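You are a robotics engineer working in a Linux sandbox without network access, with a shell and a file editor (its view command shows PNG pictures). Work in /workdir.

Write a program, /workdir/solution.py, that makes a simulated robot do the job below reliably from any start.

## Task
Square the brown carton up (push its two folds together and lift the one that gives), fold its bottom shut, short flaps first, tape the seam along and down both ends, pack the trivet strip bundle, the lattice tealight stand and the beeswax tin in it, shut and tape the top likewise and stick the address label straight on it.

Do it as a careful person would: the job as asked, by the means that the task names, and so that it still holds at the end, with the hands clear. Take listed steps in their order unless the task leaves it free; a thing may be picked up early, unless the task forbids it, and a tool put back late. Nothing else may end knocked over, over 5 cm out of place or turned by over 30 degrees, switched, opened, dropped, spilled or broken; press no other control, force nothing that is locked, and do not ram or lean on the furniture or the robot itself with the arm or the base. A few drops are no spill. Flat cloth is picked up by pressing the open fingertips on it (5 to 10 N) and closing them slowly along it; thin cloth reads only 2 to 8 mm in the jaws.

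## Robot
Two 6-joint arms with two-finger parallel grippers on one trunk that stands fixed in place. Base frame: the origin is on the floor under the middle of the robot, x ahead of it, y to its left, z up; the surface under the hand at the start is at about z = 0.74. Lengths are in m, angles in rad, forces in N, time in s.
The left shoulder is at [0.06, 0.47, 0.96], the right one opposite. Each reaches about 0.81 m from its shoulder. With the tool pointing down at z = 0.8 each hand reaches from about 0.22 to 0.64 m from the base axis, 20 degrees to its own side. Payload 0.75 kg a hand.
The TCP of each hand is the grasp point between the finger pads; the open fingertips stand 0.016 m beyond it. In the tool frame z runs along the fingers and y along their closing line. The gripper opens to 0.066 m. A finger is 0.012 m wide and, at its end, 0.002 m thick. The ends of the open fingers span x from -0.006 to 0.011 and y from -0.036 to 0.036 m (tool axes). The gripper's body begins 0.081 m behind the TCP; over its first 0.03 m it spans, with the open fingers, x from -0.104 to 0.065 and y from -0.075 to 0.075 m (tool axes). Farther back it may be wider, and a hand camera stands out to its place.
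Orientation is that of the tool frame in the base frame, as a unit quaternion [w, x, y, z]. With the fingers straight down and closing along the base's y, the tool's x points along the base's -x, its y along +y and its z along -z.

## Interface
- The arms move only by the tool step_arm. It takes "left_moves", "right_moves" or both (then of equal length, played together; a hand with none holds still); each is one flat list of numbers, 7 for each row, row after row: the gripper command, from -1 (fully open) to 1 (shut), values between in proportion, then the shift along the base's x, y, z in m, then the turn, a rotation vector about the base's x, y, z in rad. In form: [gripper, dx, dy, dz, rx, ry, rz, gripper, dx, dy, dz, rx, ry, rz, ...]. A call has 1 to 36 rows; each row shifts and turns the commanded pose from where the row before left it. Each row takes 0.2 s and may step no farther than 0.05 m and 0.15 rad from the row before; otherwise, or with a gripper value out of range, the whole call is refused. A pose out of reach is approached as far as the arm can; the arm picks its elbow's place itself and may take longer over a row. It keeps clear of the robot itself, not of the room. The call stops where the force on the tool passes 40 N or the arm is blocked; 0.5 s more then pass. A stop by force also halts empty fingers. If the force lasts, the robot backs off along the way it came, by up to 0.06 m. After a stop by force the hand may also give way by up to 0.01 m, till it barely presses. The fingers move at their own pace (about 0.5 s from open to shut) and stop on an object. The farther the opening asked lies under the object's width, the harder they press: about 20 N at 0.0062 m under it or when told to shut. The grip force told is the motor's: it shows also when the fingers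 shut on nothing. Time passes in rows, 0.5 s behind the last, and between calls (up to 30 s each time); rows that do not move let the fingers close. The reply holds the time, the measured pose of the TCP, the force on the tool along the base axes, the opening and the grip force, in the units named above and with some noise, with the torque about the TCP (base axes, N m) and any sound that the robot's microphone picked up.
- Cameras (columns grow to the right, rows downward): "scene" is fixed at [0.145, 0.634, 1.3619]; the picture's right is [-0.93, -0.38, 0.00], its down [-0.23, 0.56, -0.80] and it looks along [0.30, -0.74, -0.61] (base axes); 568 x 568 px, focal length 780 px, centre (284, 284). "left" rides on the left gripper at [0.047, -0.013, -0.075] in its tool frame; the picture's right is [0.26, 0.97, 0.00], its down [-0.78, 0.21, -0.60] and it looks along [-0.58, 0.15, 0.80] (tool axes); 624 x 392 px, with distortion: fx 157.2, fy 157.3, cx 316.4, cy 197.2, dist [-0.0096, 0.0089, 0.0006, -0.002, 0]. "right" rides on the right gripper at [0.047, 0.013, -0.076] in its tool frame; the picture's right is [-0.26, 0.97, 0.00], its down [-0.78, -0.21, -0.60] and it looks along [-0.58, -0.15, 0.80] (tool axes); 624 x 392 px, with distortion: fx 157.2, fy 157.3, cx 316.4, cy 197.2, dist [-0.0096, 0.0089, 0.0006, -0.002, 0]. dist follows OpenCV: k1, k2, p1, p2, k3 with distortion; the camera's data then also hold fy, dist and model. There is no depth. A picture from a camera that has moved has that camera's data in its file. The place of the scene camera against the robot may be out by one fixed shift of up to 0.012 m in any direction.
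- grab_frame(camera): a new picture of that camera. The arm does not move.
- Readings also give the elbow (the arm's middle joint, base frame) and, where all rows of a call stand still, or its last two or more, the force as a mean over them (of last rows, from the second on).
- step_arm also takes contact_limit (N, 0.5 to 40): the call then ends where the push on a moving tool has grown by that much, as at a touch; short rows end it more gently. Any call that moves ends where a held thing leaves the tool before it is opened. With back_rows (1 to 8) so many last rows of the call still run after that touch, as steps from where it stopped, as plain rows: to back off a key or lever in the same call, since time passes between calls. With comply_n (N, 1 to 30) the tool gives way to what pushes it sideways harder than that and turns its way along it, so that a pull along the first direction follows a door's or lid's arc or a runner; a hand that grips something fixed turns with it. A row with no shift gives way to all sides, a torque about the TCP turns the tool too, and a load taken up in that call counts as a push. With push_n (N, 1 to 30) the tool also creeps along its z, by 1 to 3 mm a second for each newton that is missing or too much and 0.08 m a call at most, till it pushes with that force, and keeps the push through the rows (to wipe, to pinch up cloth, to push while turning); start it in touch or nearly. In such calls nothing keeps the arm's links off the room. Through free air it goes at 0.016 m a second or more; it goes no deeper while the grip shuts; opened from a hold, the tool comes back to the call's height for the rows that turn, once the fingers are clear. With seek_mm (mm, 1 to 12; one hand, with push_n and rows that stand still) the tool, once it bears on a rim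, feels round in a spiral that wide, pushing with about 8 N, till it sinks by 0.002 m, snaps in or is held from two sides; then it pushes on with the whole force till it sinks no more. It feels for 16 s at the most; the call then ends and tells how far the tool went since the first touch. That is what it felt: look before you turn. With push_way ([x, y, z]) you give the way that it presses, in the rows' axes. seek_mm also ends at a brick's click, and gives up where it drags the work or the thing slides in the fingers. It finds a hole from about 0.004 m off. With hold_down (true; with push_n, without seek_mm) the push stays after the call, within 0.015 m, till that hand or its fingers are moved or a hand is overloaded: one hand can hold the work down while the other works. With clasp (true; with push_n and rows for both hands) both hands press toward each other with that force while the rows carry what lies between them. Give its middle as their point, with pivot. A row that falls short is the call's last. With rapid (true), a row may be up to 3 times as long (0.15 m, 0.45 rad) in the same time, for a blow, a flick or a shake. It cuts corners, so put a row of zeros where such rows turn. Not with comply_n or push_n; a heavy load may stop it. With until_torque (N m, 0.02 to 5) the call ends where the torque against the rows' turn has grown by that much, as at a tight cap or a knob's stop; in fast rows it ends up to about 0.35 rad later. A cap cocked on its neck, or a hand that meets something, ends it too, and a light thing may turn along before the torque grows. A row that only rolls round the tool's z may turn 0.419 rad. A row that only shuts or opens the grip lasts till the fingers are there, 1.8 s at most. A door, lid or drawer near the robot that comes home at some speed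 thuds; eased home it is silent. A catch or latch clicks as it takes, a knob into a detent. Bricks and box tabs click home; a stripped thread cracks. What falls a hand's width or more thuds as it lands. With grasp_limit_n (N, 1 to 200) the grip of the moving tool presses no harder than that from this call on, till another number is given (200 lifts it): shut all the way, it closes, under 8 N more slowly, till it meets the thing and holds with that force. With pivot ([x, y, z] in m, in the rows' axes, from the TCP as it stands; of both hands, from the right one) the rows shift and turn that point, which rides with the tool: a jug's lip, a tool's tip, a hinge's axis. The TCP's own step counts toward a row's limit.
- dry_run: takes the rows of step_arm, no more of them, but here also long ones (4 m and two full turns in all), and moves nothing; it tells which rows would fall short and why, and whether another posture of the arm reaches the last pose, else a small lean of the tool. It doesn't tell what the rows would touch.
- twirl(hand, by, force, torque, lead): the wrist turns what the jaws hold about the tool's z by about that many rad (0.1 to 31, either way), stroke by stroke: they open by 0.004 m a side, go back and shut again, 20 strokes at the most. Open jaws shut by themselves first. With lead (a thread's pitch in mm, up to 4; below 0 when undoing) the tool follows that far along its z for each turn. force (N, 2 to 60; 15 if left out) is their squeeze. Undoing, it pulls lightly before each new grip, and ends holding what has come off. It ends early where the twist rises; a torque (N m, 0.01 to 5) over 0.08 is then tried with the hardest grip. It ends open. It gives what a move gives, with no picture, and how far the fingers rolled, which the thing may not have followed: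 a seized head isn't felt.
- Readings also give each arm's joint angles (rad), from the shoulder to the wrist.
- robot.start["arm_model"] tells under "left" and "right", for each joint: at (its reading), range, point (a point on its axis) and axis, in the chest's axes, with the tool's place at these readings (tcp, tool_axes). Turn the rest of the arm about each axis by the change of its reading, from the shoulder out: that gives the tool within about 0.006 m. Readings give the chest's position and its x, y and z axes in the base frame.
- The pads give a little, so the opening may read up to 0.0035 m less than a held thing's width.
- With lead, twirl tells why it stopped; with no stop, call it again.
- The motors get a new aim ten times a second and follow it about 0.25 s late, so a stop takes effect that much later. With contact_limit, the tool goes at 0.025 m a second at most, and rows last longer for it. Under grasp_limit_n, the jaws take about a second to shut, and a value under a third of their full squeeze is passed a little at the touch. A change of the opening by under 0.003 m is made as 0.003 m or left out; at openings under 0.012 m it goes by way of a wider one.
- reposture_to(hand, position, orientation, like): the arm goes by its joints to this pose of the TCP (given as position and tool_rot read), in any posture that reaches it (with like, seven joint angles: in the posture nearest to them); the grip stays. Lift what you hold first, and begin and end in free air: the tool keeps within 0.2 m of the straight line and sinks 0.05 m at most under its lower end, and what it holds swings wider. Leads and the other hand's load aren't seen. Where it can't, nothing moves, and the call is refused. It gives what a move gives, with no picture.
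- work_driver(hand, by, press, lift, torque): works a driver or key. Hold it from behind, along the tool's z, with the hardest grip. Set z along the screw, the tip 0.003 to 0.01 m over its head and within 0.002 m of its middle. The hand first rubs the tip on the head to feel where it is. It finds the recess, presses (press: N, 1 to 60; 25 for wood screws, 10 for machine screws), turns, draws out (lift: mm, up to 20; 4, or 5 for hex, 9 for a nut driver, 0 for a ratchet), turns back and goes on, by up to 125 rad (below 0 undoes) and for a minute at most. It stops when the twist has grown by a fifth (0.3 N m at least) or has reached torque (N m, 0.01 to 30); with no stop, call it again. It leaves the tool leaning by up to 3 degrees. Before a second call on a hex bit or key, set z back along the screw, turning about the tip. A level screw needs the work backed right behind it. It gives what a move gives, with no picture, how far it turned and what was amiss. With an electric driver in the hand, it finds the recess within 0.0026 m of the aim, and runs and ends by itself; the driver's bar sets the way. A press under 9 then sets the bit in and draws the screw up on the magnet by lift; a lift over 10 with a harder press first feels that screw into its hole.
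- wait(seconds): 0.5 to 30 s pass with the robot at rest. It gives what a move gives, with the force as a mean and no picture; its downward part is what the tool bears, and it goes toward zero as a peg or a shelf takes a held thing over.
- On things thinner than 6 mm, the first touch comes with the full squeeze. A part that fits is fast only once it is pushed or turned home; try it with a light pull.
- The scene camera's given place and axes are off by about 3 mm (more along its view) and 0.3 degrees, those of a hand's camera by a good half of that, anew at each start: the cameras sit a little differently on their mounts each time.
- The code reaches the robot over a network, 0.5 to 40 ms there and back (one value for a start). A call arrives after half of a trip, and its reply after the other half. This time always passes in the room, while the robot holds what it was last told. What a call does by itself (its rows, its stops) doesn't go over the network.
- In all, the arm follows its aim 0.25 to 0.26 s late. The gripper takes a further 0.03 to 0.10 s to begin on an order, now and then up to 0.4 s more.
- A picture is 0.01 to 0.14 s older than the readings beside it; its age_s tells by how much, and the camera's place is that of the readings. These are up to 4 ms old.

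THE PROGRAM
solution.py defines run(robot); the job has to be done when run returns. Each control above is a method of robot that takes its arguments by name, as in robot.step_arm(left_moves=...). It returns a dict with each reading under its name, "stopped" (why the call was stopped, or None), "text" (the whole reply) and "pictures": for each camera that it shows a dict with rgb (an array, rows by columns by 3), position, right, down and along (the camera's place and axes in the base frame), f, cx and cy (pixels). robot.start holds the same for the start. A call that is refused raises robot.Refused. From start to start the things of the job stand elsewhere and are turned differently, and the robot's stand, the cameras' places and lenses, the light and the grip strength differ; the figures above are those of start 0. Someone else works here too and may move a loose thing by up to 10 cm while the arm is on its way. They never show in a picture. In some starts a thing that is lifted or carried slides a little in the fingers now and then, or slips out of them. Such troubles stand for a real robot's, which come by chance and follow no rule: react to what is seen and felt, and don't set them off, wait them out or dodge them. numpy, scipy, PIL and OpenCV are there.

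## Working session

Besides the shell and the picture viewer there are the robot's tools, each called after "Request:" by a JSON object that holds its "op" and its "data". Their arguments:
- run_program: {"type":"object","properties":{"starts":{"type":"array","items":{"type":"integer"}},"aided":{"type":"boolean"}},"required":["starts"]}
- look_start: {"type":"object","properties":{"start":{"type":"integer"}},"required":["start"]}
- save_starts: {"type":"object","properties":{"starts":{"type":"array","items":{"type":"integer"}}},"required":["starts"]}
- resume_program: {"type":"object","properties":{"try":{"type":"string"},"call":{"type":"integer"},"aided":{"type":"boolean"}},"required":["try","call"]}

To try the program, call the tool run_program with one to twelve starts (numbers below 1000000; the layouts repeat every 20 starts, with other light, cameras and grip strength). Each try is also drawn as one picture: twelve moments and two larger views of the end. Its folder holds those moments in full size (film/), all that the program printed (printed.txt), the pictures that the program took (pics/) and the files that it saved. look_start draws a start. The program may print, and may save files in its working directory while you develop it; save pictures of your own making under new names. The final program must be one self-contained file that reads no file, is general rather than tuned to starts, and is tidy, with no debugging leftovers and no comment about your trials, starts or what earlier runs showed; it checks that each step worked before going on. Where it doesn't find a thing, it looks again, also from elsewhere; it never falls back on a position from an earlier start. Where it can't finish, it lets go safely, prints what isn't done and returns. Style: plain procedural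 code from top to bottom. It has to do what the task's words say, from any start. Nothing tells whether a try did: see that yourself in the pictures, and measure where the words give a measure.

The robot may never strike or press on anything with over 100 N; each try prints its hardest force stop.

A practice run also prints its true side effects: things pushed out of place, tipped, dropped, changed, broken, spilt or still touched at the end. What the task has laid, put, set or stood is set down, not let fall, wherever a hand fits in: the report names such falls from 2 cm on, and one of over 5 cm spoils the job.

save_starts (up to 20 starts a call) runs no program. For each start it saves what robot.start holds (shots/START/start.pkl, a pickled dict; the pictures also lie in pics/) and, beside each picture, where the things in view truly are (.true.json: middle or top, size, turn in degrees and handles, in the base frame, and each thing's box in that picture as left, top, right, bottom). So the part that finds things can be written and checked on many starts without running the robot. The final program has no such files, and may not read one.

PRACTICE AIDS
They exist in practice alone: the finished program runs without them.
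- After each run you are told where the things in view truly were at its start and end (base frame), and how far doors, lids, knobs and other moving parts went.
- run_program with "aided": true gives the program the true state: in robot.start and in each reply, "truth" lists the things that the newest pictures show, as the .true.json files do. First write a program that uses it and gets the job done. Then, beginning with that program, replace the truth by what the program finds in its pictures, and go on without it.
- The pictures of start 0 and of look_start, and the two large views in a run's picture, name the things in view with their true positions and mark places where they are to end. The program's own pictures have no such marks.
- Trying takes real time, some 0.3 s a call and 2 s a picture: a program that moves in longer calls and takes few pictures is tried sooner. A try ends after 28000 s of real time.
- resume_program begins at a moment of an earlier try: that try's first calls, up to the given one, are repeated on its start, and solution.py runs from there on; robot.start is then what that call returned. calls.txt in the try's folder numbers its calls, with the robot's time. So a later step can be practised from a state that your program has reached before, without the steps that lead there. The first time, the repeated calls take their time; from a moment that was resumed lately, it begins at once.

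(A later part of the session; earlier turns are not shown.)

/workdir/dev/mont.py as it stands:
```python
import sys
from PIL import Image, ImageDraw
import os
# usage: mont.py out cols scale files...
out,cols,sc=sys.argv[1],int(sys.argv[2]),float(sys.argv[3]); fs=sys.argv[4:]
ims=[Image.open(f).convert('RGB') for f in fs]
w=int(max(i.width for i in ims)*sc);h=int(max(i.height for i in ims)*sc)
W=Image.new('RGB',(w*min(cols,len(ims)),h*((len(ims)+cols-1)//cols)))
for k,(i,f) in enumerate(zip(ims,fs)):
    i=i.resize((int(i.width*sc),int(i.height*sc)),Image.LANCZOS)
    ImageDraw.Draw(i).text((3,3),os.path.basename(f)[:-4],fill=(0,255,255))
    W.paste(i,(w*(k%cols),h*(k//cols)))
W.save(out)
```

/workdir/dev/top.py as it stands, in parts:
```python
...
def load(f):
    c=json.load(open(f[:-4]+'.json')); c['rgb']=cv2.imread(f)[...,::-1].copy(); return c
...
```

```bash
cd /workdir; cut -c1-220 runs/003_start9/printed.txt | head -42; ls runs/003_start9/pics/*.png;  P=runs/003_start9/pics; python3 dev/mont.py /tmp/a.png 3 1.0 $(ls $P/*.png | sed -n '5,7p')
```

```text
    l p [ 0.3816 -0.0121  0.8589] err [-3.4  3.7 -4.2] rot [ 2.  -0.4 -0.1] F [-2.3, 3.3, 1.0] gap 0.026 0.1 q [0.86 0.64 1.42 0.57 0.71 2.06] 
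    r p [ 0.3838 -0.4148  0.8711] err [-1.2  2.   6.6] rot [ 0.5 -0.4 -0.1] F [1.6, 0.0, 3.7] gap 0.0 24.5 q [-0.1   0.13  2.16  0.55  0.96 -0.44] 
    l p [ 0.3822 -0.0132  0.7833] err [-2.8  2.6  0.2] rot [ 1.4 -0.4  0.5] F [0.8, -1.0, 2.4] gap 0.026 0.1 q [0.86 0.78 1.45 0.72 0.56 1.88] 
    r p [ 0.3839 -0.414   0.7924] err [-1.1  2.8  7.9] rot [ 0.9 -0.4 -0.3] F [0.8, 0.5, 2.1] gap 0.0 24.5 q [-0.1   0.35  2.21  0.69  0.75 -0.65] 
    r p [ 0.3817 -0.4147  0.7557] err [-3.3  2.1 21.2] rot [ 1.3  0.2 -0.9] F [-0.3, 0.9, 0.6] gap 0.0 24.2 q [-0.1   0.46  2.21  0.78  0.68 -0.76] stopped in row 10 (right hand): the force on the tool changed by as much
time_s: 7.8
left_position: [0.3819, -0.0129, 0.7825]
left_tool_rot: [0.2, 0.679, -0.675, 0.208]
left_force: [1.2, -0.3, -1.4]
left_moment: [-0.05, 0.01, 0.03]
left_finger_gap: 0.026
left_grip_force: 0.0
left_joint angles: [0.862, 0.778, 0.0, 1.45, 0.726, 0.56, 1.881]
left_elbow: [0.2253, 0.278, 1.1319]
right_position: [0.3817, -0.4147, 0.7557]
right_tool_rot: [0.0, 0.008, 0.974, 0.228]
right_force: [-0.3, 0.9, 0.6]
right_moment: [0.0, -0.06, -0.01]
right_finger_gap: 0.0
right_grip_force: 24.2
right_joint angles: [-0.103, 0.461, 0.0, 2.211, 0.782, 0.675, -0.757]
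right_elbow: [0.2461, -0.489, 1.202]
right joints allow a turn about the tool's z of: [3.84, -2.269]
chest position: [0.0001, 0.0001, 0.96]
chest axes: [[1.0, 0.0, 0.0], [0.0, 1.0, -0.0001], [0.0, 0.0001, 1.0]]
stopped in row 10 (right hand): the force on the tool changed by as much as was asked; the commanded pose now lies on the row's line, as far along as the tool got
    r p [ 0.3816 -0.4147  0.7558] err [-3.4  2.1 21.3] rot [ 1.2  0.2 -0.8] F [1.5, 0.9, -0.4] gap 0.0 24.9 q [-0.1   0.46  2.21  0.78  0.68 -0.76] 
    l p [ 0.3826 -0.0133  0.7575] err [-2.4  2.5  9.4] rot [ 0.9 -0.8  0.4] F [-6.9, 9.0, 10.1] gap 0.0255 0.0 q [0.86 0.83 1.45 0.8  0.52 1.8 ] 
start t=11 [0.385, -0.15, 0.742] -90.0 0 bb=0 bt=0 bw=178 fb=0 lb=0 lt=0 lw=2 rb=0 rw=2
    l p [ 0.3855 -0.0159  0.7573] err [0.5 4.9 9.2] rot [ 0.8 -1.   0.7] F [-7.2, 10.6, 9.0] gap 0.0255 0.1 q [0.86 0.84 1.43 0.79 0.52 1.81] 
    r p [ 0.3814 -0.4151  0.7556] err [-0.2 -5.4 -1.2] rot [-0.1 -0.1  0.1] F [0.4, -2.9, 0.5] gap 0.0 24.3 q [-0.1   0.46  2.21  0.78  0.67 -0.76] 
    l p [ 0.3885 -0.0191  0.7575] err [3.5 6.7 9.4] rot [ 0.8 -1.1  0.9] F [-5.8, 10.9, 8.9] gap 0.0257 0.0 q [0.86 0.85 1.41 0.77 0.52 1.83] 
    r p [ 0.3814 -0.4072  0.7557] err [-0.2 -2.5 -2.1] rot [-0.2 -0.1  0.3] F [2.6, -1.4, -2.8] gap 0.0 24.5 q [-0.08  0.46  2.21  0.78  0.67 -0.74] 
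    l p [ 0.3911 -0.0232  0.7575] err [6.1 7.6 9.4] rot [ 0.8 -1.1  1.3] F [-4.9, 10.5, 9.2] gap 0.0257 0.0 q [0.86 0.86 1.38 0.75 0.53 1.86] 
    r p [ 0.3811 -0.4035  0.7557] err [-0.5 -3.8 -3.1] rot [-0.2  0.2  0.3] F [3.6, -0.3, -4.5] gap 0.0 23.9 q [-0.06  0.46  2.21  0.79  0.66 -0.73] 
    l p [ 0.3935 -0.0281  0.7573] err [8.5 7.7 9.2] rot [ 0.8 -1.1  1.4] F [-6.4, 10.9, 8.4] gap 0.0257 0.1 q [0.87 0.88 1.35 0.73 0.53 1.88] 
    r p [ 0.3811 -0.3988  0.7557] err [-0.5 -4.1 -4.1] rot [-0.4  0.3  0.3] F [5.0, -1.9, -4.3] gap 0.0 23.9 q [-0.05  0.46  2.21  0.79  0.66 -0.72] 
    l p [ 0.3949 -0.03    0.7575] err [ 9.9 10.8  9.4] rot [ 0.9 -1.1  1.2] F [-9.2, 17.4, 13.9] gap 0.0257 0.0 q [0.87 0.88 1.34 0.72 0.54 1.9 ] 
    r p [ 0.3827 -0.3998  0.7562] err [  1.1 -10.1  -4.6] rot [-0.6  0.  -0.6] F [4.7, -5.7, -5.5] gap 0.0 24.4 q [-0.05  0.46  2.21  0.79  0.65 -0.71] 
pushed t=16 [0.387, -0.15, 0.742] -90.0 0 bb=0 bt=0 bw=178 fb=0 ft=0 lb=0 lt=0 lw=2 rb=0 rw=2
    l p [ 0.3957 -0.0305  0.7577] err [10.7 12.3  9.6] rot [ 1.  -1.1  1.3] F [-8.7, 17.9, 12.8] gap 0.0255 0.2 q [0.87 0.89 1.33 0.71 0.55 1.91] 
    r p [ 0.3838 -0.4006  0.7653] err [  2.2 -12.9  -5.5] rot [-0.8 -0.1 -1. ] F [3.0, -6.1, -5.6] gap 0.0 24.3 q [-0.05  0.42  2.22  0.77  0.66 -0.68] 
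runs/003_start9/pics/000_left.png
runs/003_start9/pics/000_right.png
runs/003_start9/pics/000_scene.png
runs/003_start9/pics/008_scene.png
runs/003_start9/pics/014_scene.png
runs/003_start9/pics/015_right.png
runs/003_start9/pics/016_left.png
runs/003_start9/pics/018_scene.png
runs/003_start9/pics/020_scene.png
runs/003_start9/pics/022_scene.png
runs/003_start9/pics/024_scene.png
```

View /tmp/a.png

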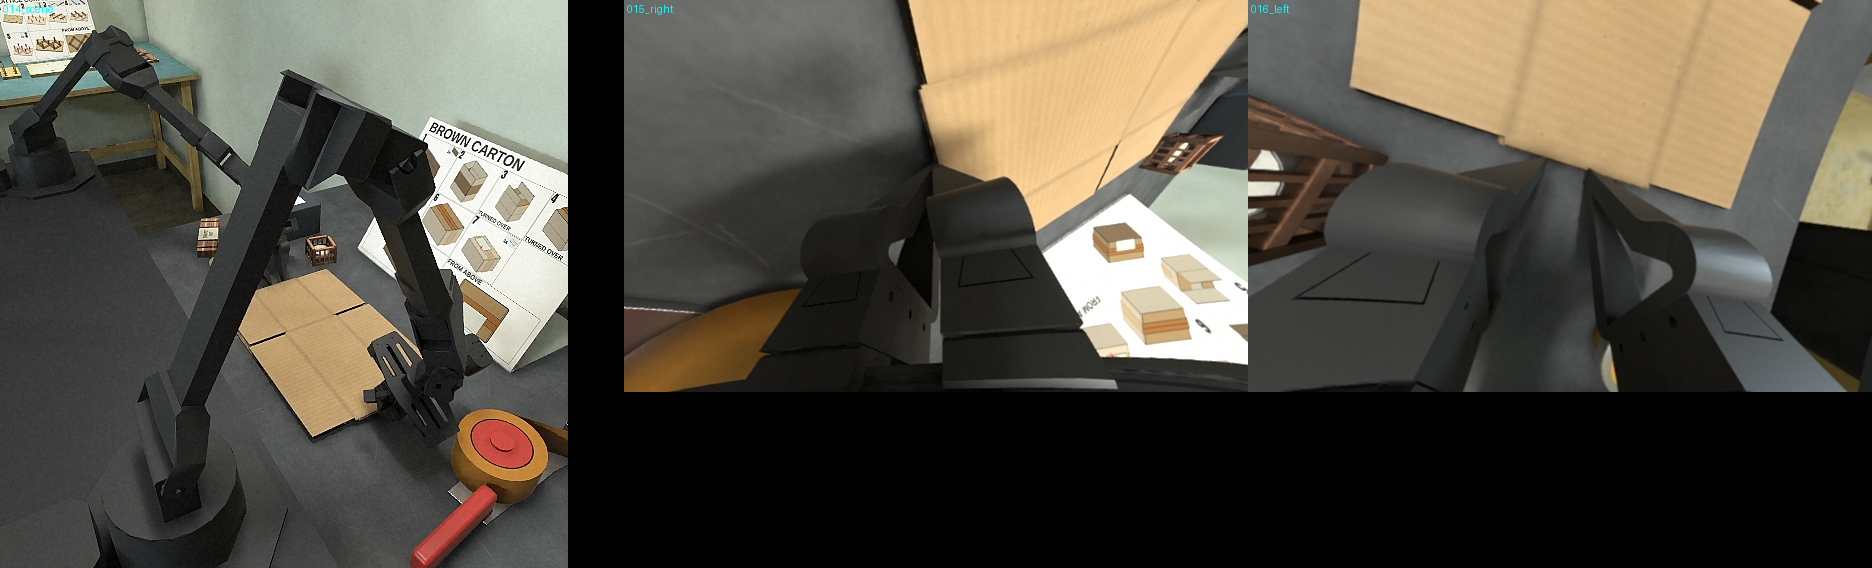

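```bash
cd /workdir; cat > dev/lib1.py <<'EOF'
import numpy as np, cv2, pickle, os
from scipy.spatial.transform import Rotation as Rot
np.set_printoptions(precision=4, suppress=True, linewidth=170)
HANDS=('left','right')
def q2R(q): return Rot.from_quat([q[1],q[2],q[3],q[0]]).as_matrix()
def R2q(R):
    x,y,z,w=Rot.from_matrix(R).as_quat(); return [float(w),float(x),float(y),float(z)]
def rv(v): return cv2.Rodrigues(np.asarray(v,float))[0]
def lg(R): return Rot.from_matrix(R).as_rotvec()
def Rx(a): return rv([np.radians(a),0,0])
def Ry(a): return rv([0,np.radians(a),0])
def Rz(a): return rv([0,0,np.radians(a)])
def V(*a): return np.array(a,float)
def unit(v): return np.asarray(v,float)/np.linalg.norm(v)
def frame(z,x):
    z=unit(z); y=unit(np.cross(z,x)); return np.column_stack([np.cross(y,z),y,z])
DOWN=np.diag([-1.,1.,-1.])
SH={'left':V(.06,.47,.96),'right':V(.06,-.47,.96)}
SG={'left':V(-1,1,1,-1,1,-1),'right':V(1,1,1,1,1,1)}
LO=V(-3.054,-1.815,0.035,-3.054,-1.8326,-3.054); HI=V(3.054,1.2217,3.1066,3.054,2.199,3.054)
def chain(h,q):
    R=np.eye(3); p=SH[h].copy(); P=[];A=[]
    for a,ax,off in zip(q,(2,1,1,2,1,2),((0,0,0),(.0595,0,.3),(0,0,.2),(0,0,.1),(0,0,.1),(0,0,.1))):
        P.append(p);A.append(R[:,ax]); R=R@rv(np.eye(3)[ax]*a); p=p+R@off
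    return p,R,np.array(P),np.array(A)
def fk(h,q): return chain(h,q)[:2]
def jac(h,q):
    p,R,P,A=chain(h,q); return np.vstack([np.cross(A,p-P).T,A.T])
def ik(h,p,R,near):
    w=p-0.2*R[:,2]-SH[h]; q1=np.arctan2(w[1],w[0]); r=np.hypot(w[0],w[1]); d=np.hypot(r,w[2])
    l1=np.hypot(.0595,.3); b=np.arctan2(.0595,.3); c=(d*d-l1*l1-.09)/(.6*l1)
    if abs(c)>1: return None
    e=np.arccos(c); q2=np.arctan2(r,w[2])-np.arctan2(.3*np.sin(e),l1+.3*np.cos(e))-b; q3=e+b
    M=(rv([0,0,q1])@rv([0,q2+q3,0])).T@R
    best=None
    for s in (1,-1):
        q=V(q1,q2,q3,np.arctan2(s*M[1,2],s*M[0,2]),s*np.arccos(np.clip(M[2,2],-1,1)),np.arctan2(s*M[2,1],-s*M[2,0]))
        q=near+(q-near+np.pi)%(2*np.pi)-np.pi
        if best is None or np.abs(q-near).sum()<np.abs(best-near).sum(): best=q
    return best
S={}; LOG=[]; RB=[None]
def joints(h): return np.array(S['r'][h+'_joint angles'])[[0,1,3,4,5,6]]*SG[h]
def init(robot,state=None):
    RB[0]=robot
    if state: S.update(state); return
    r=robot.start; S['r']={k:v for k,v in r.items() if k!='pictures'}; S['n']=0
    for h in HANDS:
        S[h]={'p':np.array(r[h+'_position']),'R':q2R(r[h+'_tool_rot']),'g':-1.0}
def meas(h):
    r=S['r']; return np.array(r[h+'_position']),q2R(r[h+'_tool_rot'])
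def call(name,**kw):
    S['n']+=1
    r=getattr(RB[0],name)(**kw)
    if 'left_position' in r: S['r']={k:v for k,v in r.items() if k not in('pictures','truth')}
    return r
def mark(name):
    pickle.dump(S,open(f'state_{name}.pkl','wb')); pickle.dump(LOG,open('log.pkl','wb')); print('MARK',name,'call',S['n'])
def play(paths,**kw):
    """paths: hand -> list of (p,R,g), one for each row"""
    n=max(len(v) for v in paths.values())
    paths={h:list(v)+[v[-1]]*(n-len(v)) for h,v in paths.items()}
    for i in range(0,n,36):
        args={}; seq={}
        for h,v in paths.items():
            seq[h]=[(S[h]['p'],S[h]['R'],S[h]['g'])]+v[i:i+36]
            args[h+'_moves']=[float(x) for a,b in zip(seq[h],seq[h][1:]) for x in (b[2],*(b[0]-a[0]),*lg(b[1]@a[1].T))]
        r=call('step_arm',**args,**kw)
        for h,v in seq.items():
            e=v[-1]
            if r['stopped']:
                import re
                m=re.search(r'row (\d+)',r['stopped']); k=int(m.group(1)) if m else len(v)-1
                a,b=v[max(k-2,0)],v[k]; d=b[0]-a[0]; t=np.clip((meas(h)[0]-a[0])@d/max(d@d,1e-12),0,1)
                e=(a[0]+t*d,rv(t*lg(b[1]@a[1].T))@a[1],b[2]); print('   STOP',r['text'].split('\n')[-1][:300])
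            S[h].update(p=np.array(e[0]),R=e[1],g=e[2])
        LOG.append((S['r'],{h:dict(S[h]) for h in HANDS}))
        if r['stopped']: break
    return r
def go(left=None,right=None,step=0.03,turn=0.1,still=0,**kw):
    d={}; n=1
    for h,t in zip(HANDS,(left,right)):
        if t is None: continue
        t=list(t)+[None]*3
        p=S[h]['p'] if t[0] is None else np.array(t[0],float); R=S[h]['R'] if t[1] is None else t[1]; g=S[h]['g'] if t[2] is None else t[2]
        d[h]=(p-S[h]['p'],lg(R@S[h]['R'].T),g)
        n=max(n,int(np.ceil(np.linalg.norm(d[h][0])/step)),int(np.ceil(np.linalg.norm(d[h][1])/turn)))
    return play({h:[(S[h]['p']+dp*min(i/n,1),rv(dr*min(i/n,1))@S[h]['R'],g) for i in range(1,n+1+still)] for h,(dp,dr,g) in d.items()},**kw)
def pic(cam='scene'):
    r=call('grab_frame',camera=cam); S['truth']=r.get('truth'); return r['pictures'][cam]
def tr(tag='',cams=('scene',)):
    T={}
    for c in cams:
        pic(c); T.update({t['name']:t for t in S['truth']})
    c=T.get('brown carton',{})
    print(tag,'n=%d t=%.0f'%(S['n'],S['r']['time_s']),c.get('centre'),c.get('yaw'),c.get('tilt'),' '.join('%s=%d'%(''.join(w[0] for w in n.split()[2:4]),t['now']) for n,t in sorted(T.items()) if 'now' in t))
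    return T
def sh(*hs,tag=''):
    for h in hs or HANDS:
        r=S['r']; p,R=meas(h)
        print('  ',tag,h[0],p.round(3),'e',((p-S[h]['p'])*1000).round(0),np.degrees(lg(R@S[h]['R'].T)).round(0),'F',np.round(r[h+'_force']),'gap',r[h+'_finger_gap'],'q',joints(h).round(1))
def tip(p,R): return np.array(p)-0.016*R[:,2]
KP=V(60,265,227,10.4,37,10.4)
def press(h,p,R,F,at=None):
    """commanded pose that holds the tool at p,R while it pushes with F"""
    q=ik(h,p,R,joints(h)); F=np.array(F,float); M=np.zeros(3) if at is None else np.cross(at-p,F)
    return fk(h,q+jac(h,q).T@np.r_[F,M]/KP)
def quiet():
    print('.\n'*3+' '*3000)
EOF
cat dev/lib1.py > solution.py; cat >> solution.py <<'EOF'
def run(robot):
    init(robot)
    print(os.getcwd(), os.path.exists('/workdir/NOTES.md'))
    for h in HANDS: print(fk(h,joints(h))[0],meas(h)[0],ik(h,*meas(h),joints(h))-joints(h))
    RL=Rx(-35)@Rz(90)@DOWN; RR=Rx(25)@DOWN
    x=0.385; yl=-0.045; yr=-0.395
    go(left=(tip([x,yl+0.02,0.85],RL),RL,0.2),right=(tip([x,yr-0.015,0.85],RR),RR,1))
    go(left=(tip([x,yl+0.015,0.76],RL),),right=(tip([x,yr-0.015,0.76],RR),))
    pl=tip([x,yl+0.002,0.744],RL); pr=tip([x,yr-0.002,0.741],RR)
    go(left=press('left',pl+[0,.012,0],RL,[0,0,-4]),right=press('right',pr-[0,.012,0],RR,[0,0,-4]),step=0.005); sh()
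    for F in (5,10,15,20,25,30,34):
        go(left=press('left',pl,RL,[0,-F,-3]),right=press('right',pr,RR,[0,F,-1]),step=0.005,still=2); sh()
        if F>=15:
            T=tr(F)
            if T['brown carton left wall']['now']>8: break
    mark('a')
    quiet()
EOF
```

```text
(no output)
```

Request:
{"op": "run_program", "data": {"starts": [9], "aided": true}}

```text
start 9: the program ran to its end; ended at 19 s after 15 calls; force stops 0; side effects: order carton right is still touched; order carton back is still touched; order carton left is still touched; picture: runs/004_start9/film.png
truly, at the start (base frame, m): brown carton middle [0.385, -0.15, 0.742], turned -90.0 degrees; trivet strip bundle middle [0.339, 0.181, 0.749], turned 65.0 degrees; brown carton inside top [0.34, -0.15, 0.813], turned -90.0 degrees; lattice tealight stand middle [0.52, 0.0, 0.76], turned -12.0 degrees; beeswax tin middle [0.32, 0.062, 0.75], turned -178.0 degrees; address label middle [0.49, 0.15, 0.815], turned -90.0 degrees; brown carton left wall middle [0.385, -0.115, 0.748], turned to 2.0 degrees (shut 90.0, open 0.0); brown carton back wall middle [0.385, -0.29, 0.751], turned to 178.0 degrees (shut 90.0, open 0.0); brown carton left bottom flap middle [0.303, -0.115, 0.748], turned to 0.0 degrees (shut 90.0, open 0.0); brown carton front bottom flap middle [0.299, -0.15, 0.742], turned to 0.0 degrees (shut 90.0, open 0.0); brown carton back bottom flap middle [0.299, -0.29, 0.751], turned to 0.0 degrees (shut 90.0, open 0.0); brown carton left top flap middle [0.467, -0.115, 0.748], turned to 0.0 degrees (shut 90.0, open 0.0); brown carton front top flap middle [0.471, -0.15, 0.742], turned to 0.0 degrees (shut 90.0, open 0.0); brown carton back top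 flap middle [0.471, -0.29, 0.751], turned to 0.0 degrees (shut 90.0, open 0.0); brown carton right wall middle [0.385, -0.325, 0.744], turned to 2.0 degrees (shut 90.0, open 0.0); brown carton right bottom flap middle [0.303, -0.325, 0.744], turned to -0.0 degrees (shut 90.0, open 0.0)
truly, at the end (base frame, m): brown carton middle [0.392, -0.145, 0.742], turned -89.0 degrees; trivet strip bundle middle [0.339, 0.181, 0.749], turned 65.0 degrees; brown carton inside top [0.348, -0.146, 0.813], turned -89.0 degrees; lattice tealight stand middle [0.52, 0.0, 0.76], turned -12.0 degrees; beeswax tin middle [0.32, 0.062, 0.75], turned -178.0 degrees; address label middle [0.49, 0.15, 0.815], turned -90.0 degrees; brown carton right wall middle [0.394, -0.32, 0.747], turned to 4.0 degrees (shut 90.0, open 0.0); brown carton left wall middle [0.392, -0.11, 0.75], turned to 4.0 degrees (shut 90.0, open 0.0); brown carton right bottom flap middle [0.312, -0.321, 0.747], turned to -0.0 degrees (shut 90.0, open 0.0); brown carton back wall middle [0.394, -0.285, 0.755], turned to 176.0 degrees (shut 90.0, open 0.0); brown carton left bottom flap middle [0.31, -0.111, 0.75], turned to 0.0 degrees (shut 90.0, open 0.0); brown carton left top flap middle [0.474, -0.109, 0.75], turned to 0.0 degrees (shut 90.0, open 0.0); brown carton back bottom flap middle [0.308, -0.286, 0.755], turned to 0.0 degrees (shut 90.0, open 0.0); brown carton back top flap middle [0.48, -0.284, 0.755], turned to 0.0 degrees (shut 90.0, open 0.0); brown carton front bottom flap middle [0.306, -0.146, 0.742], turned to 0.0 degrees (shut 90.0, open 0.0); brown carton front top flap middle [0.479, -0.144, 0.742], turned to 0.0 degrees (shut 90.0, open 0.0)
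truly, parts that move: brown carton left wall turns from 90 (shut) to 0 (open) degrees: 2 at the start, 2 to 4 on the way, 4 at the end; brown carton back wall turns from 90 (shut) to 0 (open) degrees: 178 at the start, 176 to 178 on the way, 176 at the end; brown carton left bottom flap turns from 90 (shut) to 0 (open) degrees: 0 at the start, 0 to 0 on the way, 0 at the end; brown carton front bottom flap turns from 90 (shut) to 0 (open) degrees: 0 at the start, 0 to 0 on the way, 0 at the end; brown carton back bottom flap turns from 90 (shut) to 0 (open) degrees: 0 at the start, 0 to 0 on the way, 0 at the end; brown carton left top flap turns from 90 (shut) to 0 (open) degrees: 0 at the start, 0 to 0 on the way, 0 at the end; brown carton front top flap turns from 90 (shut) to 0 (open) degrees: 0 at the start, 0 to 0 on the way, 0 at the end; brown carton back top flap turns from 90 (shut) to 0 (open) degrees: 0 at the start, 0 to 0 on the way, 0 at the end
```

```bash
cd /workdir; cat > dev/p <<'EOF'
#!/bin/bash
# print the last run's printed.txt
d=$(ls -d /workdir/runs/* | tail -1); echo $d; grep -v '^[ .]*$' $d/printed.txt | cut -c1-${1:-200}
EOF
chmod +x dev/p; dev/p; ls runs/004*
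```

```text
/workdir/runs/004_start9
/workdir/runs/004_start9 True
[0.2664 0.1135 1.065 ] [0.2664 0.1135 1.0656] [-0.0012 -0.0005 -0.0013  0.0024  0.001  -0.0021]
[ 0.3715 -0.1906  1.0235] [ 0.3714 -0.1905  1.024 ] [ 0.0004  0.0005 -0.0023  0.0002  0.0026  0.0013]
    l [ 0.384 -0.013  0.758] e [1. 4. 9.] [ 1. -0.  1.] F [-4.  8. 12.] gap 0.0255 q [-0.9  0.8  1.4 -0.7  0.5 -1.8]
    r [ 0.381 -0.416  0.76 ] e [-2.  1.  7.] [ 1. -1. -0.] F [0. 0. 3.] gap 0.0 q [-0.1  0.4  2.2  0.8  0.7 -0.7]
    l [ 0.387 -0.027  0.758] e [16. 18.  1.] [ 2. -0.  2.] F [-6. 15.  9.] gap 0.026 q [-0.9  0.9  1.4 -0.7  0.6 -1.9]
    r [ 0.382 -0.397  0.761] e [-1. -7.  4.] [ 0. -0. -1.] F [ 1. -6.  0.] gap 0.0 q [-0.1  0.4  2.2  0.8  0.7 -0.7]
    l [ 0.387 -0.028  0.758] e [29. 30. -5.] [ 3. -1.  3.] F [-7. 22. 11.] gap 0.026 q [-0.9  0.9  1.4 -0.8  0.5 -1.9]
    r [ 0.384 -0.398  0.762] e [  3. -22.   2.] [-1. -1. -2.] F [  1. -15.   1.] gap 0.0 q [-0.1  0.4  2.2  0.8  0.7 -0.7]
    l [ 0.388 -0.03   0.759] e [ 42.  41. -11.] [4. 0. 5.] F [ 0. 24. 10.] gap 0.0262 q [-0.9  0.9  1.4 -0.8  0.5 -1.9]
    r [ 0.387 -0.399  0.763] e [  7. -37.   1.] [-2. -2. -4.] F [ -1. -24.   1.] gap 0.0 q [-0.1  0.4  2.2  0.9  0.7 -0.7]
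15 n=7 t=12 [0.387, -0.148, 0.742] -90.0 0 bb=0 bt=0 bw=177 fb=0 ft=0 lb=0 lt=0 lw=2 rb=0 rw=2
    l [ 0.39  -0.03   0.759] e [ 57.  54. -17.] [ 5. -0.  6.] F [ 1. 31. 10.] gap 0.0265 q [-0.9  0.9  1.4 -0.8  0.5 -1.9]
    r [ 0.39  -0.399  0.764] e [ 13. -51.  -1.] [-3. -2. -6.] F [  0. -32.   2.] gap 0.0 q [-0.1  0.4  2.2  0.9  0.7 -0.7]
20 n=9 t=14 [0.39, -0.148, 0.742] -89.0 0 bb=0 bt=0 bw=177 fb=0 ft=0 lb=0 lt=0 lw=2 rb=0 rw=2
   STOP stopped in row 4 (right hand): the arm was blocked; the commanded pose is now the measured one
   STOP stopped in row 4 (right hand): the arm was blocked; the commanded pose is now the measured one
    l [ 0.392 -0.029  0.759] e [ 66.  62. -21.] [ 5. -0.  7.] F [-3.  4.  1.] gap 0.026 q [-0.9  0.9  1.4 -0.8  0.5 -1.9]
    r [ 0.392 -0.399  0.765] e [ 16. -57.  -2.] [-3. -3. -7.] F [ 2.  0. -0.] gap 0.0 q [-0.1  0.4  2.2  0.9  0.7 -0.7]
25 n=11 t=15 [0.391, -0.147, 0.742] -89.0 0 bb=0 bt=0 bw=176 fb=0 ft=0 lb=0 lt=0 lw=3 rb=0 rw=3
    l [ 0.392 -0.029  0.759] e [ 88.  80. -30.] [7. 0. 9.] F [ 8.  4. -1.] gap 0.0262 q [-0.9  0.9  1.4 -0.9  0.5 -1.9]
    r [ 0.392 -0.398  0.766] e [ 20. -77.  -6.] [-5. -3. -8.] F [  2. -12.  -2.] gap 0.0 q [-0.1  0.4  2.2  0.9  0.7 -0.7]
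30 n=13 t=18 [0.392, -0.147, 0.742] -89.0 0 bb=0 bt=0 bw=177 fb=0 ft=0 lb=0 lt=0 lw=3 rb=0 rw=3
    l [ 0.392 -0.028  0.759] e [ 99.  90. -35.] [ 7.  1. 10.] F [ 8.  7. -1.] gap 0.0267 q [-0.9  0.9  1.4 -0.9  0.5 -1.9]
    r [ 0.392 -0.397  0.767] e [ 23. -87.  -7.] [-6. -3. -9.] F [  3. -18.  -2.] gap 0.0 q [-0.1  0.4  2.2  0.9  0.7 -0.7]
34 n=15 t=19 [0.392, -0.145, 0.742] -89.0 0 bb=0 bt=0 bw=176 fb=0 ft=0 lb=0 lt=0 lw=4 rb=0 rw=4
MARK a call 15
calls.txt
film
film.png
log.pkl
pics
printed.txt
solution.py
state_a.pkl
```

```bash
cd /workdir; cat > /tmp/k.py <<'EOF'
import sys; sys.path.insert(0,'/workdir/dev')
from lib1 import *
L=pickle.load(open(sys.argv[1],'rb'))
for h in HANDS:
  for r,c in L:
    if r['stopped']: break
    q=np.array(r[h+'_joint angles'])[[0,1,3,4,5,6]]*SG[h]
    q=ik(h,np.array(r[h+'_position']),q2R(r[h+'_tool_rot']),q)
    qc=ik(h,c[h]['p'],c[h]['R'],q)
    tau=-jac(h,q).T@np.r_[r.get(h+'_mean force',r[h+'_force']),r[h+'_moment']]
    print(h[0],(qc-q).round(3),tau.round(2),(tau/(qc-q)).round(0))
EOF
python3 /tmp/k.py runs/004_start9/log.pkl
```

```text
l [ 0.008  0.006 -0.008 -0.042 -0.005  0.032] [ 0.37  0.21 -1.21 -0.26 -0.93 -0.13] [ 47.  36. 143.   6. 171.  -4.]
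l [ 0.002  0.012 -0.018 -0.038  0.003  0.038] [ 0.02  1.16  0.36  0.07 -0.16  0.01] [ 13.  93. -21.  -2. -50.   0.]
l [ 0.001  0.03  -0.02  -0.04   0.006  0.048] [-0.67  4.9   0.54  0.03 -0.79 -0.  ] [-766.  164.  -26.   -1. -136.   -0.]
l [-0.031  0.02  -0.021 -0.064  0.003  0.057] [-2.01  2.2  -2.29 -0.58 -1.47 -0.07] [  64.  112.  109.    9. -516.   -1.]
l [-0.059  0.013 -0.023 -0.085 -0.004  0.051] [-4.42  2.3  -3.77 -1.52 -1.79 -0.43] [ 75. 177. 161.  18. 508.  -8.]
l [-0.089  0.008 -0.031 -0.086 -0.005  0.066] [-7.77  1.57 -3.72 -1.57 -0.77  0.03] [ 87. 195. 121.  18. 165.   0.]
l [-0.12   0.004 -0.038 -0.108 -0.005  0.066] [-10.6    0.58  -5.23  -2.31  -0.76  -0.1 ] [ 89. 151. 137.  21. 150.  -2.]
r [ 0.001  0.02  -0.002 -0.008 -0.013 -0.001] [ 0.1   1.17  1.22 -0.31  0.04 -0.03] [ 194.   58. -534.   40.   -4.   36.]
r [ 0.002  0.024 -0.013 -0.016 -0.013  0.011] [-0.22  0.77  0.63 -0.24 -0.1  -0.01] [-99.  31. -50.  15.   8.  -1.]
r [ 0.006  0.025 -0.017 -0.025 -0.01   0.021] [-0.1   0.89  0.36 -0.16 -0.29 -0.04] [-15.  36. -21.   7.  29.  -2.]
r [ 0.024  0.018 -0.016 -0.008 -0.002  0.013] [1.55 0.29 0.72 0.4  0.73 0.11] [  64.   16.  -46.  -47. -351.    8.]
r [ 0.06   0.017 -0.015  0.008  0.014  0.019] [4.38 0.43 0.65 1.4  1.84 0.24] [ 73.  25. -44. 167. 128.  13.]
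r [ 0.095  0.019 -0.016  0.027  0.031  0.014] [7.48 0.43 0.57 2.34 3.18 0.28] [ 78.  23. -36.  88. 104.  21.]
r [ 0.131  0.018 -0.016  0.029  0.047  0.025] [10.55  1.08  1.38  2.85  4.63  0.3 ] [ 80.  60. -85.  97.  99.  12.]
```

```bash
cd /workdir; sed -i 's/^KP=.*/KP=V(80,160,160,50,80,20)/' dev/lib1.py; python3 - <<'EOF'
s=open('/workdir/dev/lib1.py').read()
s=s.replace("""                e=(a[0]+t*d,rv(t*lg(b[1]@a[1].T))@a[1],b[2]); print""","""                e=(a[0]+t*d,rv(t*lg(b[1]@a[1].T))@a[1],b[2])
                if 'now the measured one' in r['text']: e=(*meas(h),b[2])
                print""")
open('/workdir/dev/lib1.py','w').write(s)
EOF
cat > solution.py <<'EOF'
import sys; sys.path.insert(0,'/workdir/dev')
from lib1 import *
def run(robot):
    init(robot)
    RL=Rx(-35)@Rz(90)@DOWN; RR=Rx(25)@DOWN
    x=0.385; yl=-0.045; yr=-0.395
    go(left=(tip([x,yl+0.02,0.85],RL),RL,0.2),right=(tip([x,yr-0.015,0.85],RR),RR,1))
    go(left=(tip([x,yl+0.015,0.76],RL),),right=(tip([x,yr-0.015,0.76],RR),))
    pl=tip([x,yl+0.002,0.744],RL); pr=tip([x,yr+0.002,0.741],RR)
    go(left=press('left',pl+[0,.012,0],RL,[0,0,-4]),right=press('right',pr-[0,.015,0],RR,[0,0,-6]),step=0.005); sh()
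    go(left=press('left',pl,RL,[0,-24,-3]),right=press('right',pr,RR,[0,24,-1]),step=0.005,still=2); sh()
    tr('push')
    for a,F in ((5,24),(8,22),(12,20),(20,14),(30,8),(45,6),(60,5),(75,4),(90,4)):
        d=V(0,0.14*(1-np.cos(np.radians(a))),0.14*np.sin(np.radians(a)))
        u=unit(pl-pr-d)
        go(left=press('left',pl,RL,-F*u+[0,0,-3]),right=press('right',pr+d,RR,F*u),step=0.005,still=2); sh()
        tr(a)
    mark('a')
    quiet()
EOF
```

```text
(no output)
```

Request:
{"op": "run_program", "data": {"starts": [9], "aided": true}}

```text
start 9: the program ran to its end; ended at 28 s after 23 calls; force stops 0; side effects: order carton left is still touched; picture: runs/005_start9/film.png
truly, at the start (base frame, m): brown carton middle [0.385, -0.15, 0.742], turned -90.0 degrees; trivet strip bundle middle [0.339, 0.181, 0.749], turned 65.0 degrees; brown carton inside top [0.34, -0.15, 0.813], turned -90.0 degrees; lattice tealight stand middle [0.52, 0.0, 0.76], turned -12.0 degrees; beeswax tin middle [0.32, 0.062, 0.75], turned -178.0 degrees; address label middle [0.49, 0.15, 0.815], turned -90.0 degrees; brown carton left wall middle [0.385, -0.115, 0.748], turned to 2.0 degrees (shut 90.0, open 0.0); brown carton back wall middle [0.385, -0.29, 0.751], turned to 178.0 degrees (shut 90.0, open 0.0); brown carton left bottom flap middle [0.303, -0.115, 0.748], turned to 0.0 degrees (shut 90.0, open 0.0); brown carton front bottom flap middle [0.299, -0.15, 0.742], turned to 0.0 degrees (shut 90.0, open 0.0); brown carton back bottom flap middle [0.299, -0.29, 0.751], turned to 0.0 degrees (shut 90.0, open 0.0); brown carton left top flap middle [0.467, -0.115, 0.748], turned to 0.0 degrees (shut 90.0, open 0.0); brown carton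 front top flap middle [0.471, -0.15, 0.742], turned to 0.0 degrees (shut 90.0, open 0.0); brown carton back top flap middle [0.471, -0.29, 0.751], turned to 0.0 degrees (shut 90.0, open 0.0); brown carton right wall middle [0.385, -0.325, 0.744], turned to 2.0 degrees (shut 90.0, open 0.0); brown carton right bottom flap middle [0.303, -0.325, 0.744], turned to -0.0 degrees (shut 90.0, open 0.0)
truly, at the end (base frame, m): brown carton middle [0.388, -0.108, 0.742], turned -94.0 degrees; trivet strip bundle middle [0.339, 0.181, 0.749], turned 65.0 degrees; brown carton inside top [0.344, -0.104, 0.813], turned -94.0 degrees; lattice tealight stand middle [0.524, 0.01, 0.76], turned -10.0 degrees; beeswax tin middle [0.32, 0.062, 0.75], turned -178.0 degrees; address label middle [0.49, 0.15, 0.815], turned -90.0 degrees; brown carton left wall middle [0.391, -0.073, 0.748], turned to 2.0 degrees (shut 90.0, open 0.0); brown carton left bottom flap middle [0.309, -0.066, 0.748], turned to 0.0 degrees (shut 90.0, open 0.0); brown carton front bottom flap middle [0.302, -0.101, 0.742], turned to 0.0 degrees (shut 90.0, open 0.0); brown carton left top flap middle [0.473, -0.079, 0.748], turned to 0.0 degrees (shut 90.0, open 0.0); brown carton front top flap middle [0.475, -0.114, 0.742], turned to 0.0 degrees (shut 90.0, open 0.0); brown carton back wall middle [0.378, -0.247, 0.751], turned to 178.0 degrees (shut 90.0, open 0.0); brown carton right wall middle [0.375, -0.282, 0.744], turned to 2.0 degrees (shut 90.0, open 0.0); brown carton back bottom flap middle [0.292, -0.24, 0.751], turned to 0.0 degrees (shut 90.0, open 0.0); brown carton back top flap middle [0.464, -0.254, 0.751], turned to -0.0 degrees (shut 90.0, open 0.0); brown carton right bottom flap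 middle [0.293, -0.276, 0.744], turned to -0.0 degrees (shut 90.0, open 0.0)
truly, parts that move: brown carton left wall turns from 90 (shut) to 0 (open) degrees: 2 at the start, 2 to 2 on the way, 2 at the end; brown carton back wall turns from 90 (shut) to 0 (open) degrees: 178 at the start, 178 to 178 on the way, 178 at the end; brown carton left bottom flap turns from 90 (shut) to 0 (open) degrees: 0 at the start, 0 to 0 on the way, 0 at the end; brown carton front bottom flap turns from 90 (shut) to 0 (open) degrees: 0 at the start, 0 to 0 on the way, 0 at the end; brown carton back bottom flap turns from 90 (shut) to 0 (open) degrees: 0 at the start, 0 to 0 on the way, 0 at the end; brown carton left top flap turns from 90 (shut) to 0 (open) degrees: 0 at the start, 0 to 0 on the way, 0 at the end; brown carton front top flap turns from 90 (shut) to 0 (open) degrees: 0 at the start, 0 to 0 on the way, 0 at the end; brown carton back top flap turns from 90 (shut) to 0 (open) degrees: 0 at the start, 0 to 0 on the way, -0 at the end
```

```bash
cd /workdir; dev/p
```

```text
/workdir/runs/005_start9
    l [ 0.384 -0.014  0.758] e [ 3.  3. 12.] [ 1. -1.  1.] F [-6. 11. 14.] gap 0.0255 q [-0.9  0.8  1.4 -0.8  0.5 -1.8]
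    r [ 0.378 -0.415  0.757] e [-3.  1.  6.] [ 1. -0. -1.] F [-1. -0.  3.] gap 0.0 q [-0.1  0.4  2.2  0.8  0.7 -0.7]
    l [ 0.335 -0.073  0.773] e [-8.  5. -6.] [2. 0. 0.] F [-2.  2.  2.] gap 0.026 q [-1.   0.9  1.3 -0.8  0.5 -1.9]
    r [ 0.368 -0.36   0.76 ] e [-3.  2.  3.] [ 1. -0. -1.] F [ 0. -0.  1.] gap 0.0 q [ 0.1  0.5  2.2  0.8  0.7 -0.7]
push n=5 t=11 [0.388, -0.108, 0.742] -94.0 0 bb=0 bt=0 bw=178 fb=0 ft=0 lb=0 lt=0 lw=2 rb=0 rw=2
    l [ 0.337 -0.073  0.774] e [-6.  6. -7.] [2. 0. 0.] F [-4.  3.  3.] gap 0.026 q [-1.   0.9  1.3 -0.8  0.5 -1.9]
    r [ 0.367 -0.36   0.768] e [-5.  1. -2.] [ 1.  1. -1.] F [ 2. -0. -5.] gap 0.0 q [ 0.1  0.4  2.2  0.8  0.7 -0.7]
5 n=7 t=13 [0.388, -0.108, 0.742] -94.0 0 bb=0 bt=0 bw=178 fb=0 ft=0 lb=0 lt=0 lw=2 rb=0 rw=2
    l [ 0.342 -0.072  0.774] e [-6.  4. -5.] [2. 0. 0.] F [ 1. -1.  2.] gap 0.026 q [-1.   0.9  1.3 -0.8  0.5 -1.9]
    r [ 0.369 -0.36   0.777] e [-5.  3.  1.] [1. 0. 0.] F [ 4.  1. -4.] gap 0.0 q [ 0.1  0.4  2.2  0.8  0.7 -0.7]
8 n=9 t=14 [0.388, -0.108, 0.742] -94.0 0 bb=0 bt=0 bw=178 fb=0 ft=0 lb=0 lt=0 lw=2 rb=0 rw=2
    l [ 0.346 -0.068  0.774] e [-5.  4. -4.] [ 2. -0.  0.] F [0. 1. 0.] gap 0.026 q [-1.   0.9  1.3 -0.8  0.5 -1.9]
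    r [ 0.369 -0.363  0.785] e [-6.  2. -1.] [1. 1. 0.] F [ 3.  1. -4.] gap 0.0 q [ 0.   0.4  2.2  0.8  0.7 -0.6]
12 n=11 t=15 [0.388, -0.108, 0.742] -94.0 0 bb=0 bt=0 bw=178 fb=0 ft=0 lb=0 lt=0 lw=2 rb=0 rw=2
    l [ 0.358 -0.058  0.771] e [-4.  2.  0.] [ 1. -0.  0.] F [-2.  1.  3.] gap 0.026 q [-0.9  0.9  1.3 -0.8  0.5 -1.9]
    r [ 0.371 -0.367  0.802] e [-6.  2. -1.] [ 1.  1. -0.] F [ 1.  0. -4.] gap 0.0 q [ 0.   0.3  2.2  0.7  0.8 -0.6]
20 n=13 t=17 [0.388, -0.108, 0.742] -94.0 0 bb=0 bt=0 bw=178 fb=0 ft=0 lb=0 lt=0 lw=2 rb=0 rw=2
    l [ 0.362 -0.052  0.767] e [-9. -4.  4.] [ 1. -1. -0.] F [-2. -1.  5.] gap 0.026 q [-0.9  0.9  1.3 -0.7  0.5 -1.9]
    r [ 0.374 -0.369  0.823] e [-6. -1. -2.] [ 1.  1. -1.] F [ 2. -1. -5.] gap 0.0 q [ 0.   0.2  2.2  0.7  0.8 -0.5]
30 n=15 t=19 [0.388, -0.108, 0.742] -94.0 0 bt=0 bw=178 fb=0 ft=0 lb=0 lt=0 lw=2 rb=0 rt=0 rw=2
    l [ 0.363 -0.051  0.767] e [-12.  -7.   6.] [ 0. -1. -1.] F [-1. -3.  6.] gap 0.0257 q [-0.9  0.9  1.3 -0.7  0.5 -1.9]
    r [ 0.375 -0.352  0.851] e [-6. -2. -3.] [ 1.  1. -1.] F [-0. -0. -5.] gap 0.0 q [ 0.1  0.2  2.2  0.6  0.9 -0.3]
45 n=17 t=21 [0.388, -0.108, 0.742] -94.0 0 bt=0 bw=178 fb=0 ft=0 lb=0 lt=0 lw=2 rb=0 rt=0 rw=2
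    l [ 0.363 -0.05   0.766] e [-14.  -8.   7.] [ 0. -1. -1.] F [-3. -2.  8.] gap 0.0255 q [-0.9  0.9  1.3 -0.7  0.5 -1.9]
    r [ 0.376 -0.325  0.872] e [-6. -3. -4.] [ 1.  1. -1.] F [-0. -1. -5.] gap 0.0 q [ 0.2  0.1  2.2  0.6  0.9 -0.2]
60 n=19 t=24 [0.388, -0.108, 0.742] -94.0 0 bt=0 bw=178 fb=0 ft=0 lb=0 lt=0 lw=2 rb=0 rt=0 rw=2
    l [ 0.363 -0.05   0.766] e [-15. -11.   8.] [ 0. -1. -1.] F [-1. -4.  7.] gap 0.0255 q [-0.9  0.9  1.3 -0.7  0.5 -1.9]
    r [ 0.376 -0.293  0.885] e [-6. -3. -5.] [ 0.  1. -1.] F [-0. -0. -5.] gap 0.0 q [ 0.3  0.1  2.1  0.6  0.9 -0.1]
75 n=21 t=26 [0.388, -0.108, 0.742] -94.0 0 bt=0 bw=178 fb=0 ft=0 lb=0 lt=0 lw=2 rb=0 rt=0 rw=2
    l [ 0.364 -0.05   0.766] e [-15. -10.   8.] [ 0. -1. -1.] F [-0. -6.  6.] gap 0.0255 q [-0.9  0.9  1.4 -0.7  0.5 -1.9]
    r [ 0.375 -0.257  0.895] e [-6. -2.  1.] [ 1.  0. -1.] F [-5. -3.  1.] gap 0.0 q [0.4 0.1 2.1 0.6 0.9 0. ]
90 n=23 t=28 [0.388, -0.108, 0.742] -94.0 0 bb=0 bt=0 bw=178 fb=0 ft=0 lb=0 lt=0 lw=2 rb=0 rw=2
MARK a call 23
```

```bash
cd /workdir
cat > solution.py <<'EOF'
import sys; sys.path.insert(0,'/workdir/dev')
from lib1 import *
def run(robot):
    init(robot)
    RL=Rx(-35)@DOWN; RR=Rx(30)@DOWN
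    x=0.385; yl=-0.045; yr=-0.395
    go(left=(tip([x,yl+0.02,0.85],RL),RL,1),right=(tip([x,yr-0.015,0.85],RR),RR,1))
    go(left=(tip([x,yl+0.015,0.75],RL),),right=(tip([x,yr-0.015,0.75],RR),)); sh()
    pl=tip([x,yl+0.0,0.734],RL); pr=tip([x,yr,0.734],RR)
    go(left=press('left',pl+[0,.012,0],RL,[0,0,-4]),right=press('right',pr-[0,.012,0],RR,[0,0,-4]),step=0.005); sh()
    for F in (8,16,24):
        go(left=press('left',pl,RL,[0,-F,-4]),right=press('right',pr,RR,[0,F,-2]),step=0.005); sh()
    tr('push',('scene','left','right'))
    for a,F in ((5,24),(8,22),(12,20),(20,14),(30,8),(45,6),(60,5),(75,4),(90,4)):
        d=V(0,0.14*(1-np.cos(np.radians(a))),0.14*np.sin(np.radians(a)))
        u=unit(pl-pr-d)
        go(left=press('left',pl,RL,-F*u+[0,0,-3]),right=press('right',pr+d,RR,F*u),step=0.005,still=2); sh()
        tr(a)
    mark('a')
    quiet()
EOF
```

```text
(no output)
```

Request:
{"op": "run_program", "data": {"starts": [9], "aided": true}}

```text
start 9: the program ran to its end; ended at 28 s after 27 calls; force stops 0; side effects: order carton is still touched; order carton right is still touched; order carton left is still touched; picture: runs/006_start9/film.png
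truly, at the start (base frame, m): brown carton middle [0.385, -0.15, 0.742], turned -90.0 degrees; trivet strip bundle middle [0.339, 0.181, 0.749], turned 65.0 degrees; brown carton inside top [0.34, -0.15, 0.813], turned -90.0 degrees; lattice tealight stand middle [0.52, 0.0, 0.76], turned -12.0 degrees; beeswax tin middle [0.32, 0.062, 0.75], turned -178.0 degrees; address label middle [0.49, 0.15, 0.815], turned -90.0 degrees; brown carton left wall middle [0.385, -0.115, 0.748], turned to 2.0 degrees (shut 90.0, open 0.0); brown carton back wall middle [0.385, -0.29, 0.751], turned to 178.0 degrees (shut 90.0, open 0.0); brown carton left bottom flap middle [0.303, -0.115, 0.748], turned to 0.0 degrees (shut 90.0, open 0.0); brown carton front bottom flap middle [0.299, -0.15, 0.742], turned to 0.0 degrees (shut 90.0, open 0.0); brown carton back bottom flap middle [0.299, -0.29, 0.751], turned to 0.0 degrees (shut 90.0, open 0.0); brown carton left top flap middle [0.467, -0.115, 0.748], turned to 0.0 degrees (shut 90.0, open 0.0); brown carton front top flap middle [0.471, -0.15, 0.742], turned to 0.0 degrees (shut 90.0, open 0.0); brown carton back top flap middle [0.471, -0.29, 0.751], turned to 0.0 degrees (shut 90.0, open 0.0); brown carton right wall middle [0.385, -0.325, 0.744], turned to 2.0 degrees (shut 90.0, open 0.0); brown carton right bottom flap middle [0.303, -0.325, 0.744], turned to -0.0 degrees (shut 90.0, open 0.0)
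truly, at the end (base frame, m): brown carton middle [0.408, -0.123, 0.779], turned -88.0 degrees; trivet strip bundle middle [0.339, 0.181, 0.749], turned 65.0 degrees; brown carton inside top [0.362, -0.099, 0.846], turned -88.0 degrees; lattice tealight stand middle [0.521, 0.004, 0.76], turned -11.0 degrees; beeswax tin middle [0.32, 0.062, 0.75], turned -178.0 degrees; address label middle [0.49, 0.15, 0.815], turned -90.0 degrees; brown carton left wall middle [0.407, -0.088, 0.773], turned to 2.0 degrees (shut 90.0, open 0.0); brown carton right wall middle [0.412, -0.286, 0.844], turned to 2.0 degrees (shut 90.0, open 0.0); brown carton left top flap middle [0.489, -0.086, 0.773], turned to 0.0 degrees (shut 90.0, open 0.0); brown carton right bottom flap middle [0.33, -0.288, 0.844], turned to -0.0 degrees (shut 90.0, open 0.0); brown carton left bottom flap middle [0.324, -0.09, 0.773], turned to 0.0 degrees (shut 90.0, open 0.0); brown carton back wall middle [0.411, -0.251, 0.838], turned to 178.0 degrees (shut 90.0, open 0.0); brown carton front bottom flap middle [0.321, -0.126, 0.779], turned to 0.1 degrees (shut 90.0, open 0.0); brown carton back bottom flap middle [0.325, -0.253, 0.838], turned to 0.0 degrees (shut 90.0, open 0.0); brown carton back top flap middle [0.498, -0.248, 0.838], turned to 0.0 degrees (shut 90.0, open 0.0); label feeder middle [0.516, 0.15, 0.777], turned -90.0 degrees
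truly, parts that move: brown carton left wall turns from 90 (shut) to 0 (open) degrees: 2 at the start, 2 to 2 on the way, 2 at the end; brown carton back wall turns from 90 (shut) to 0 (open) degrees: 178 at the start, 178 to 178 on the way, 178 at the end; brown carton left bottom flap turns from 90 (shut) to 0 (open) degrees: 0 at the start, 0 to 0 on the way, 0 at the end; brown carton front bottom flap turns from 90 (shut) to 0 (open) degrees: 0 at the start, 0 to 0.1 on the way, 0.1 at the end; brown carton back bottom flap turns from 90 (shut) to 0 (open) degrees: 0 at the start, 0 to 0 on the way, 0 at the end; brown carton left top flap turns from 90 (shut) to 0 (open) degrees: 0 at the start, 0 to 0 on the way, 0 at the end; brown carton front top flap turns from 90 (shut) to 0 (open) degrees: 0 at the start, 0 to 0 on the way, 0 at the end; brown carton back top flap turns from 90 (shut) to 0 (open) degrees: 0 at the start, 0 to 0 on the way, 0 at the end
```

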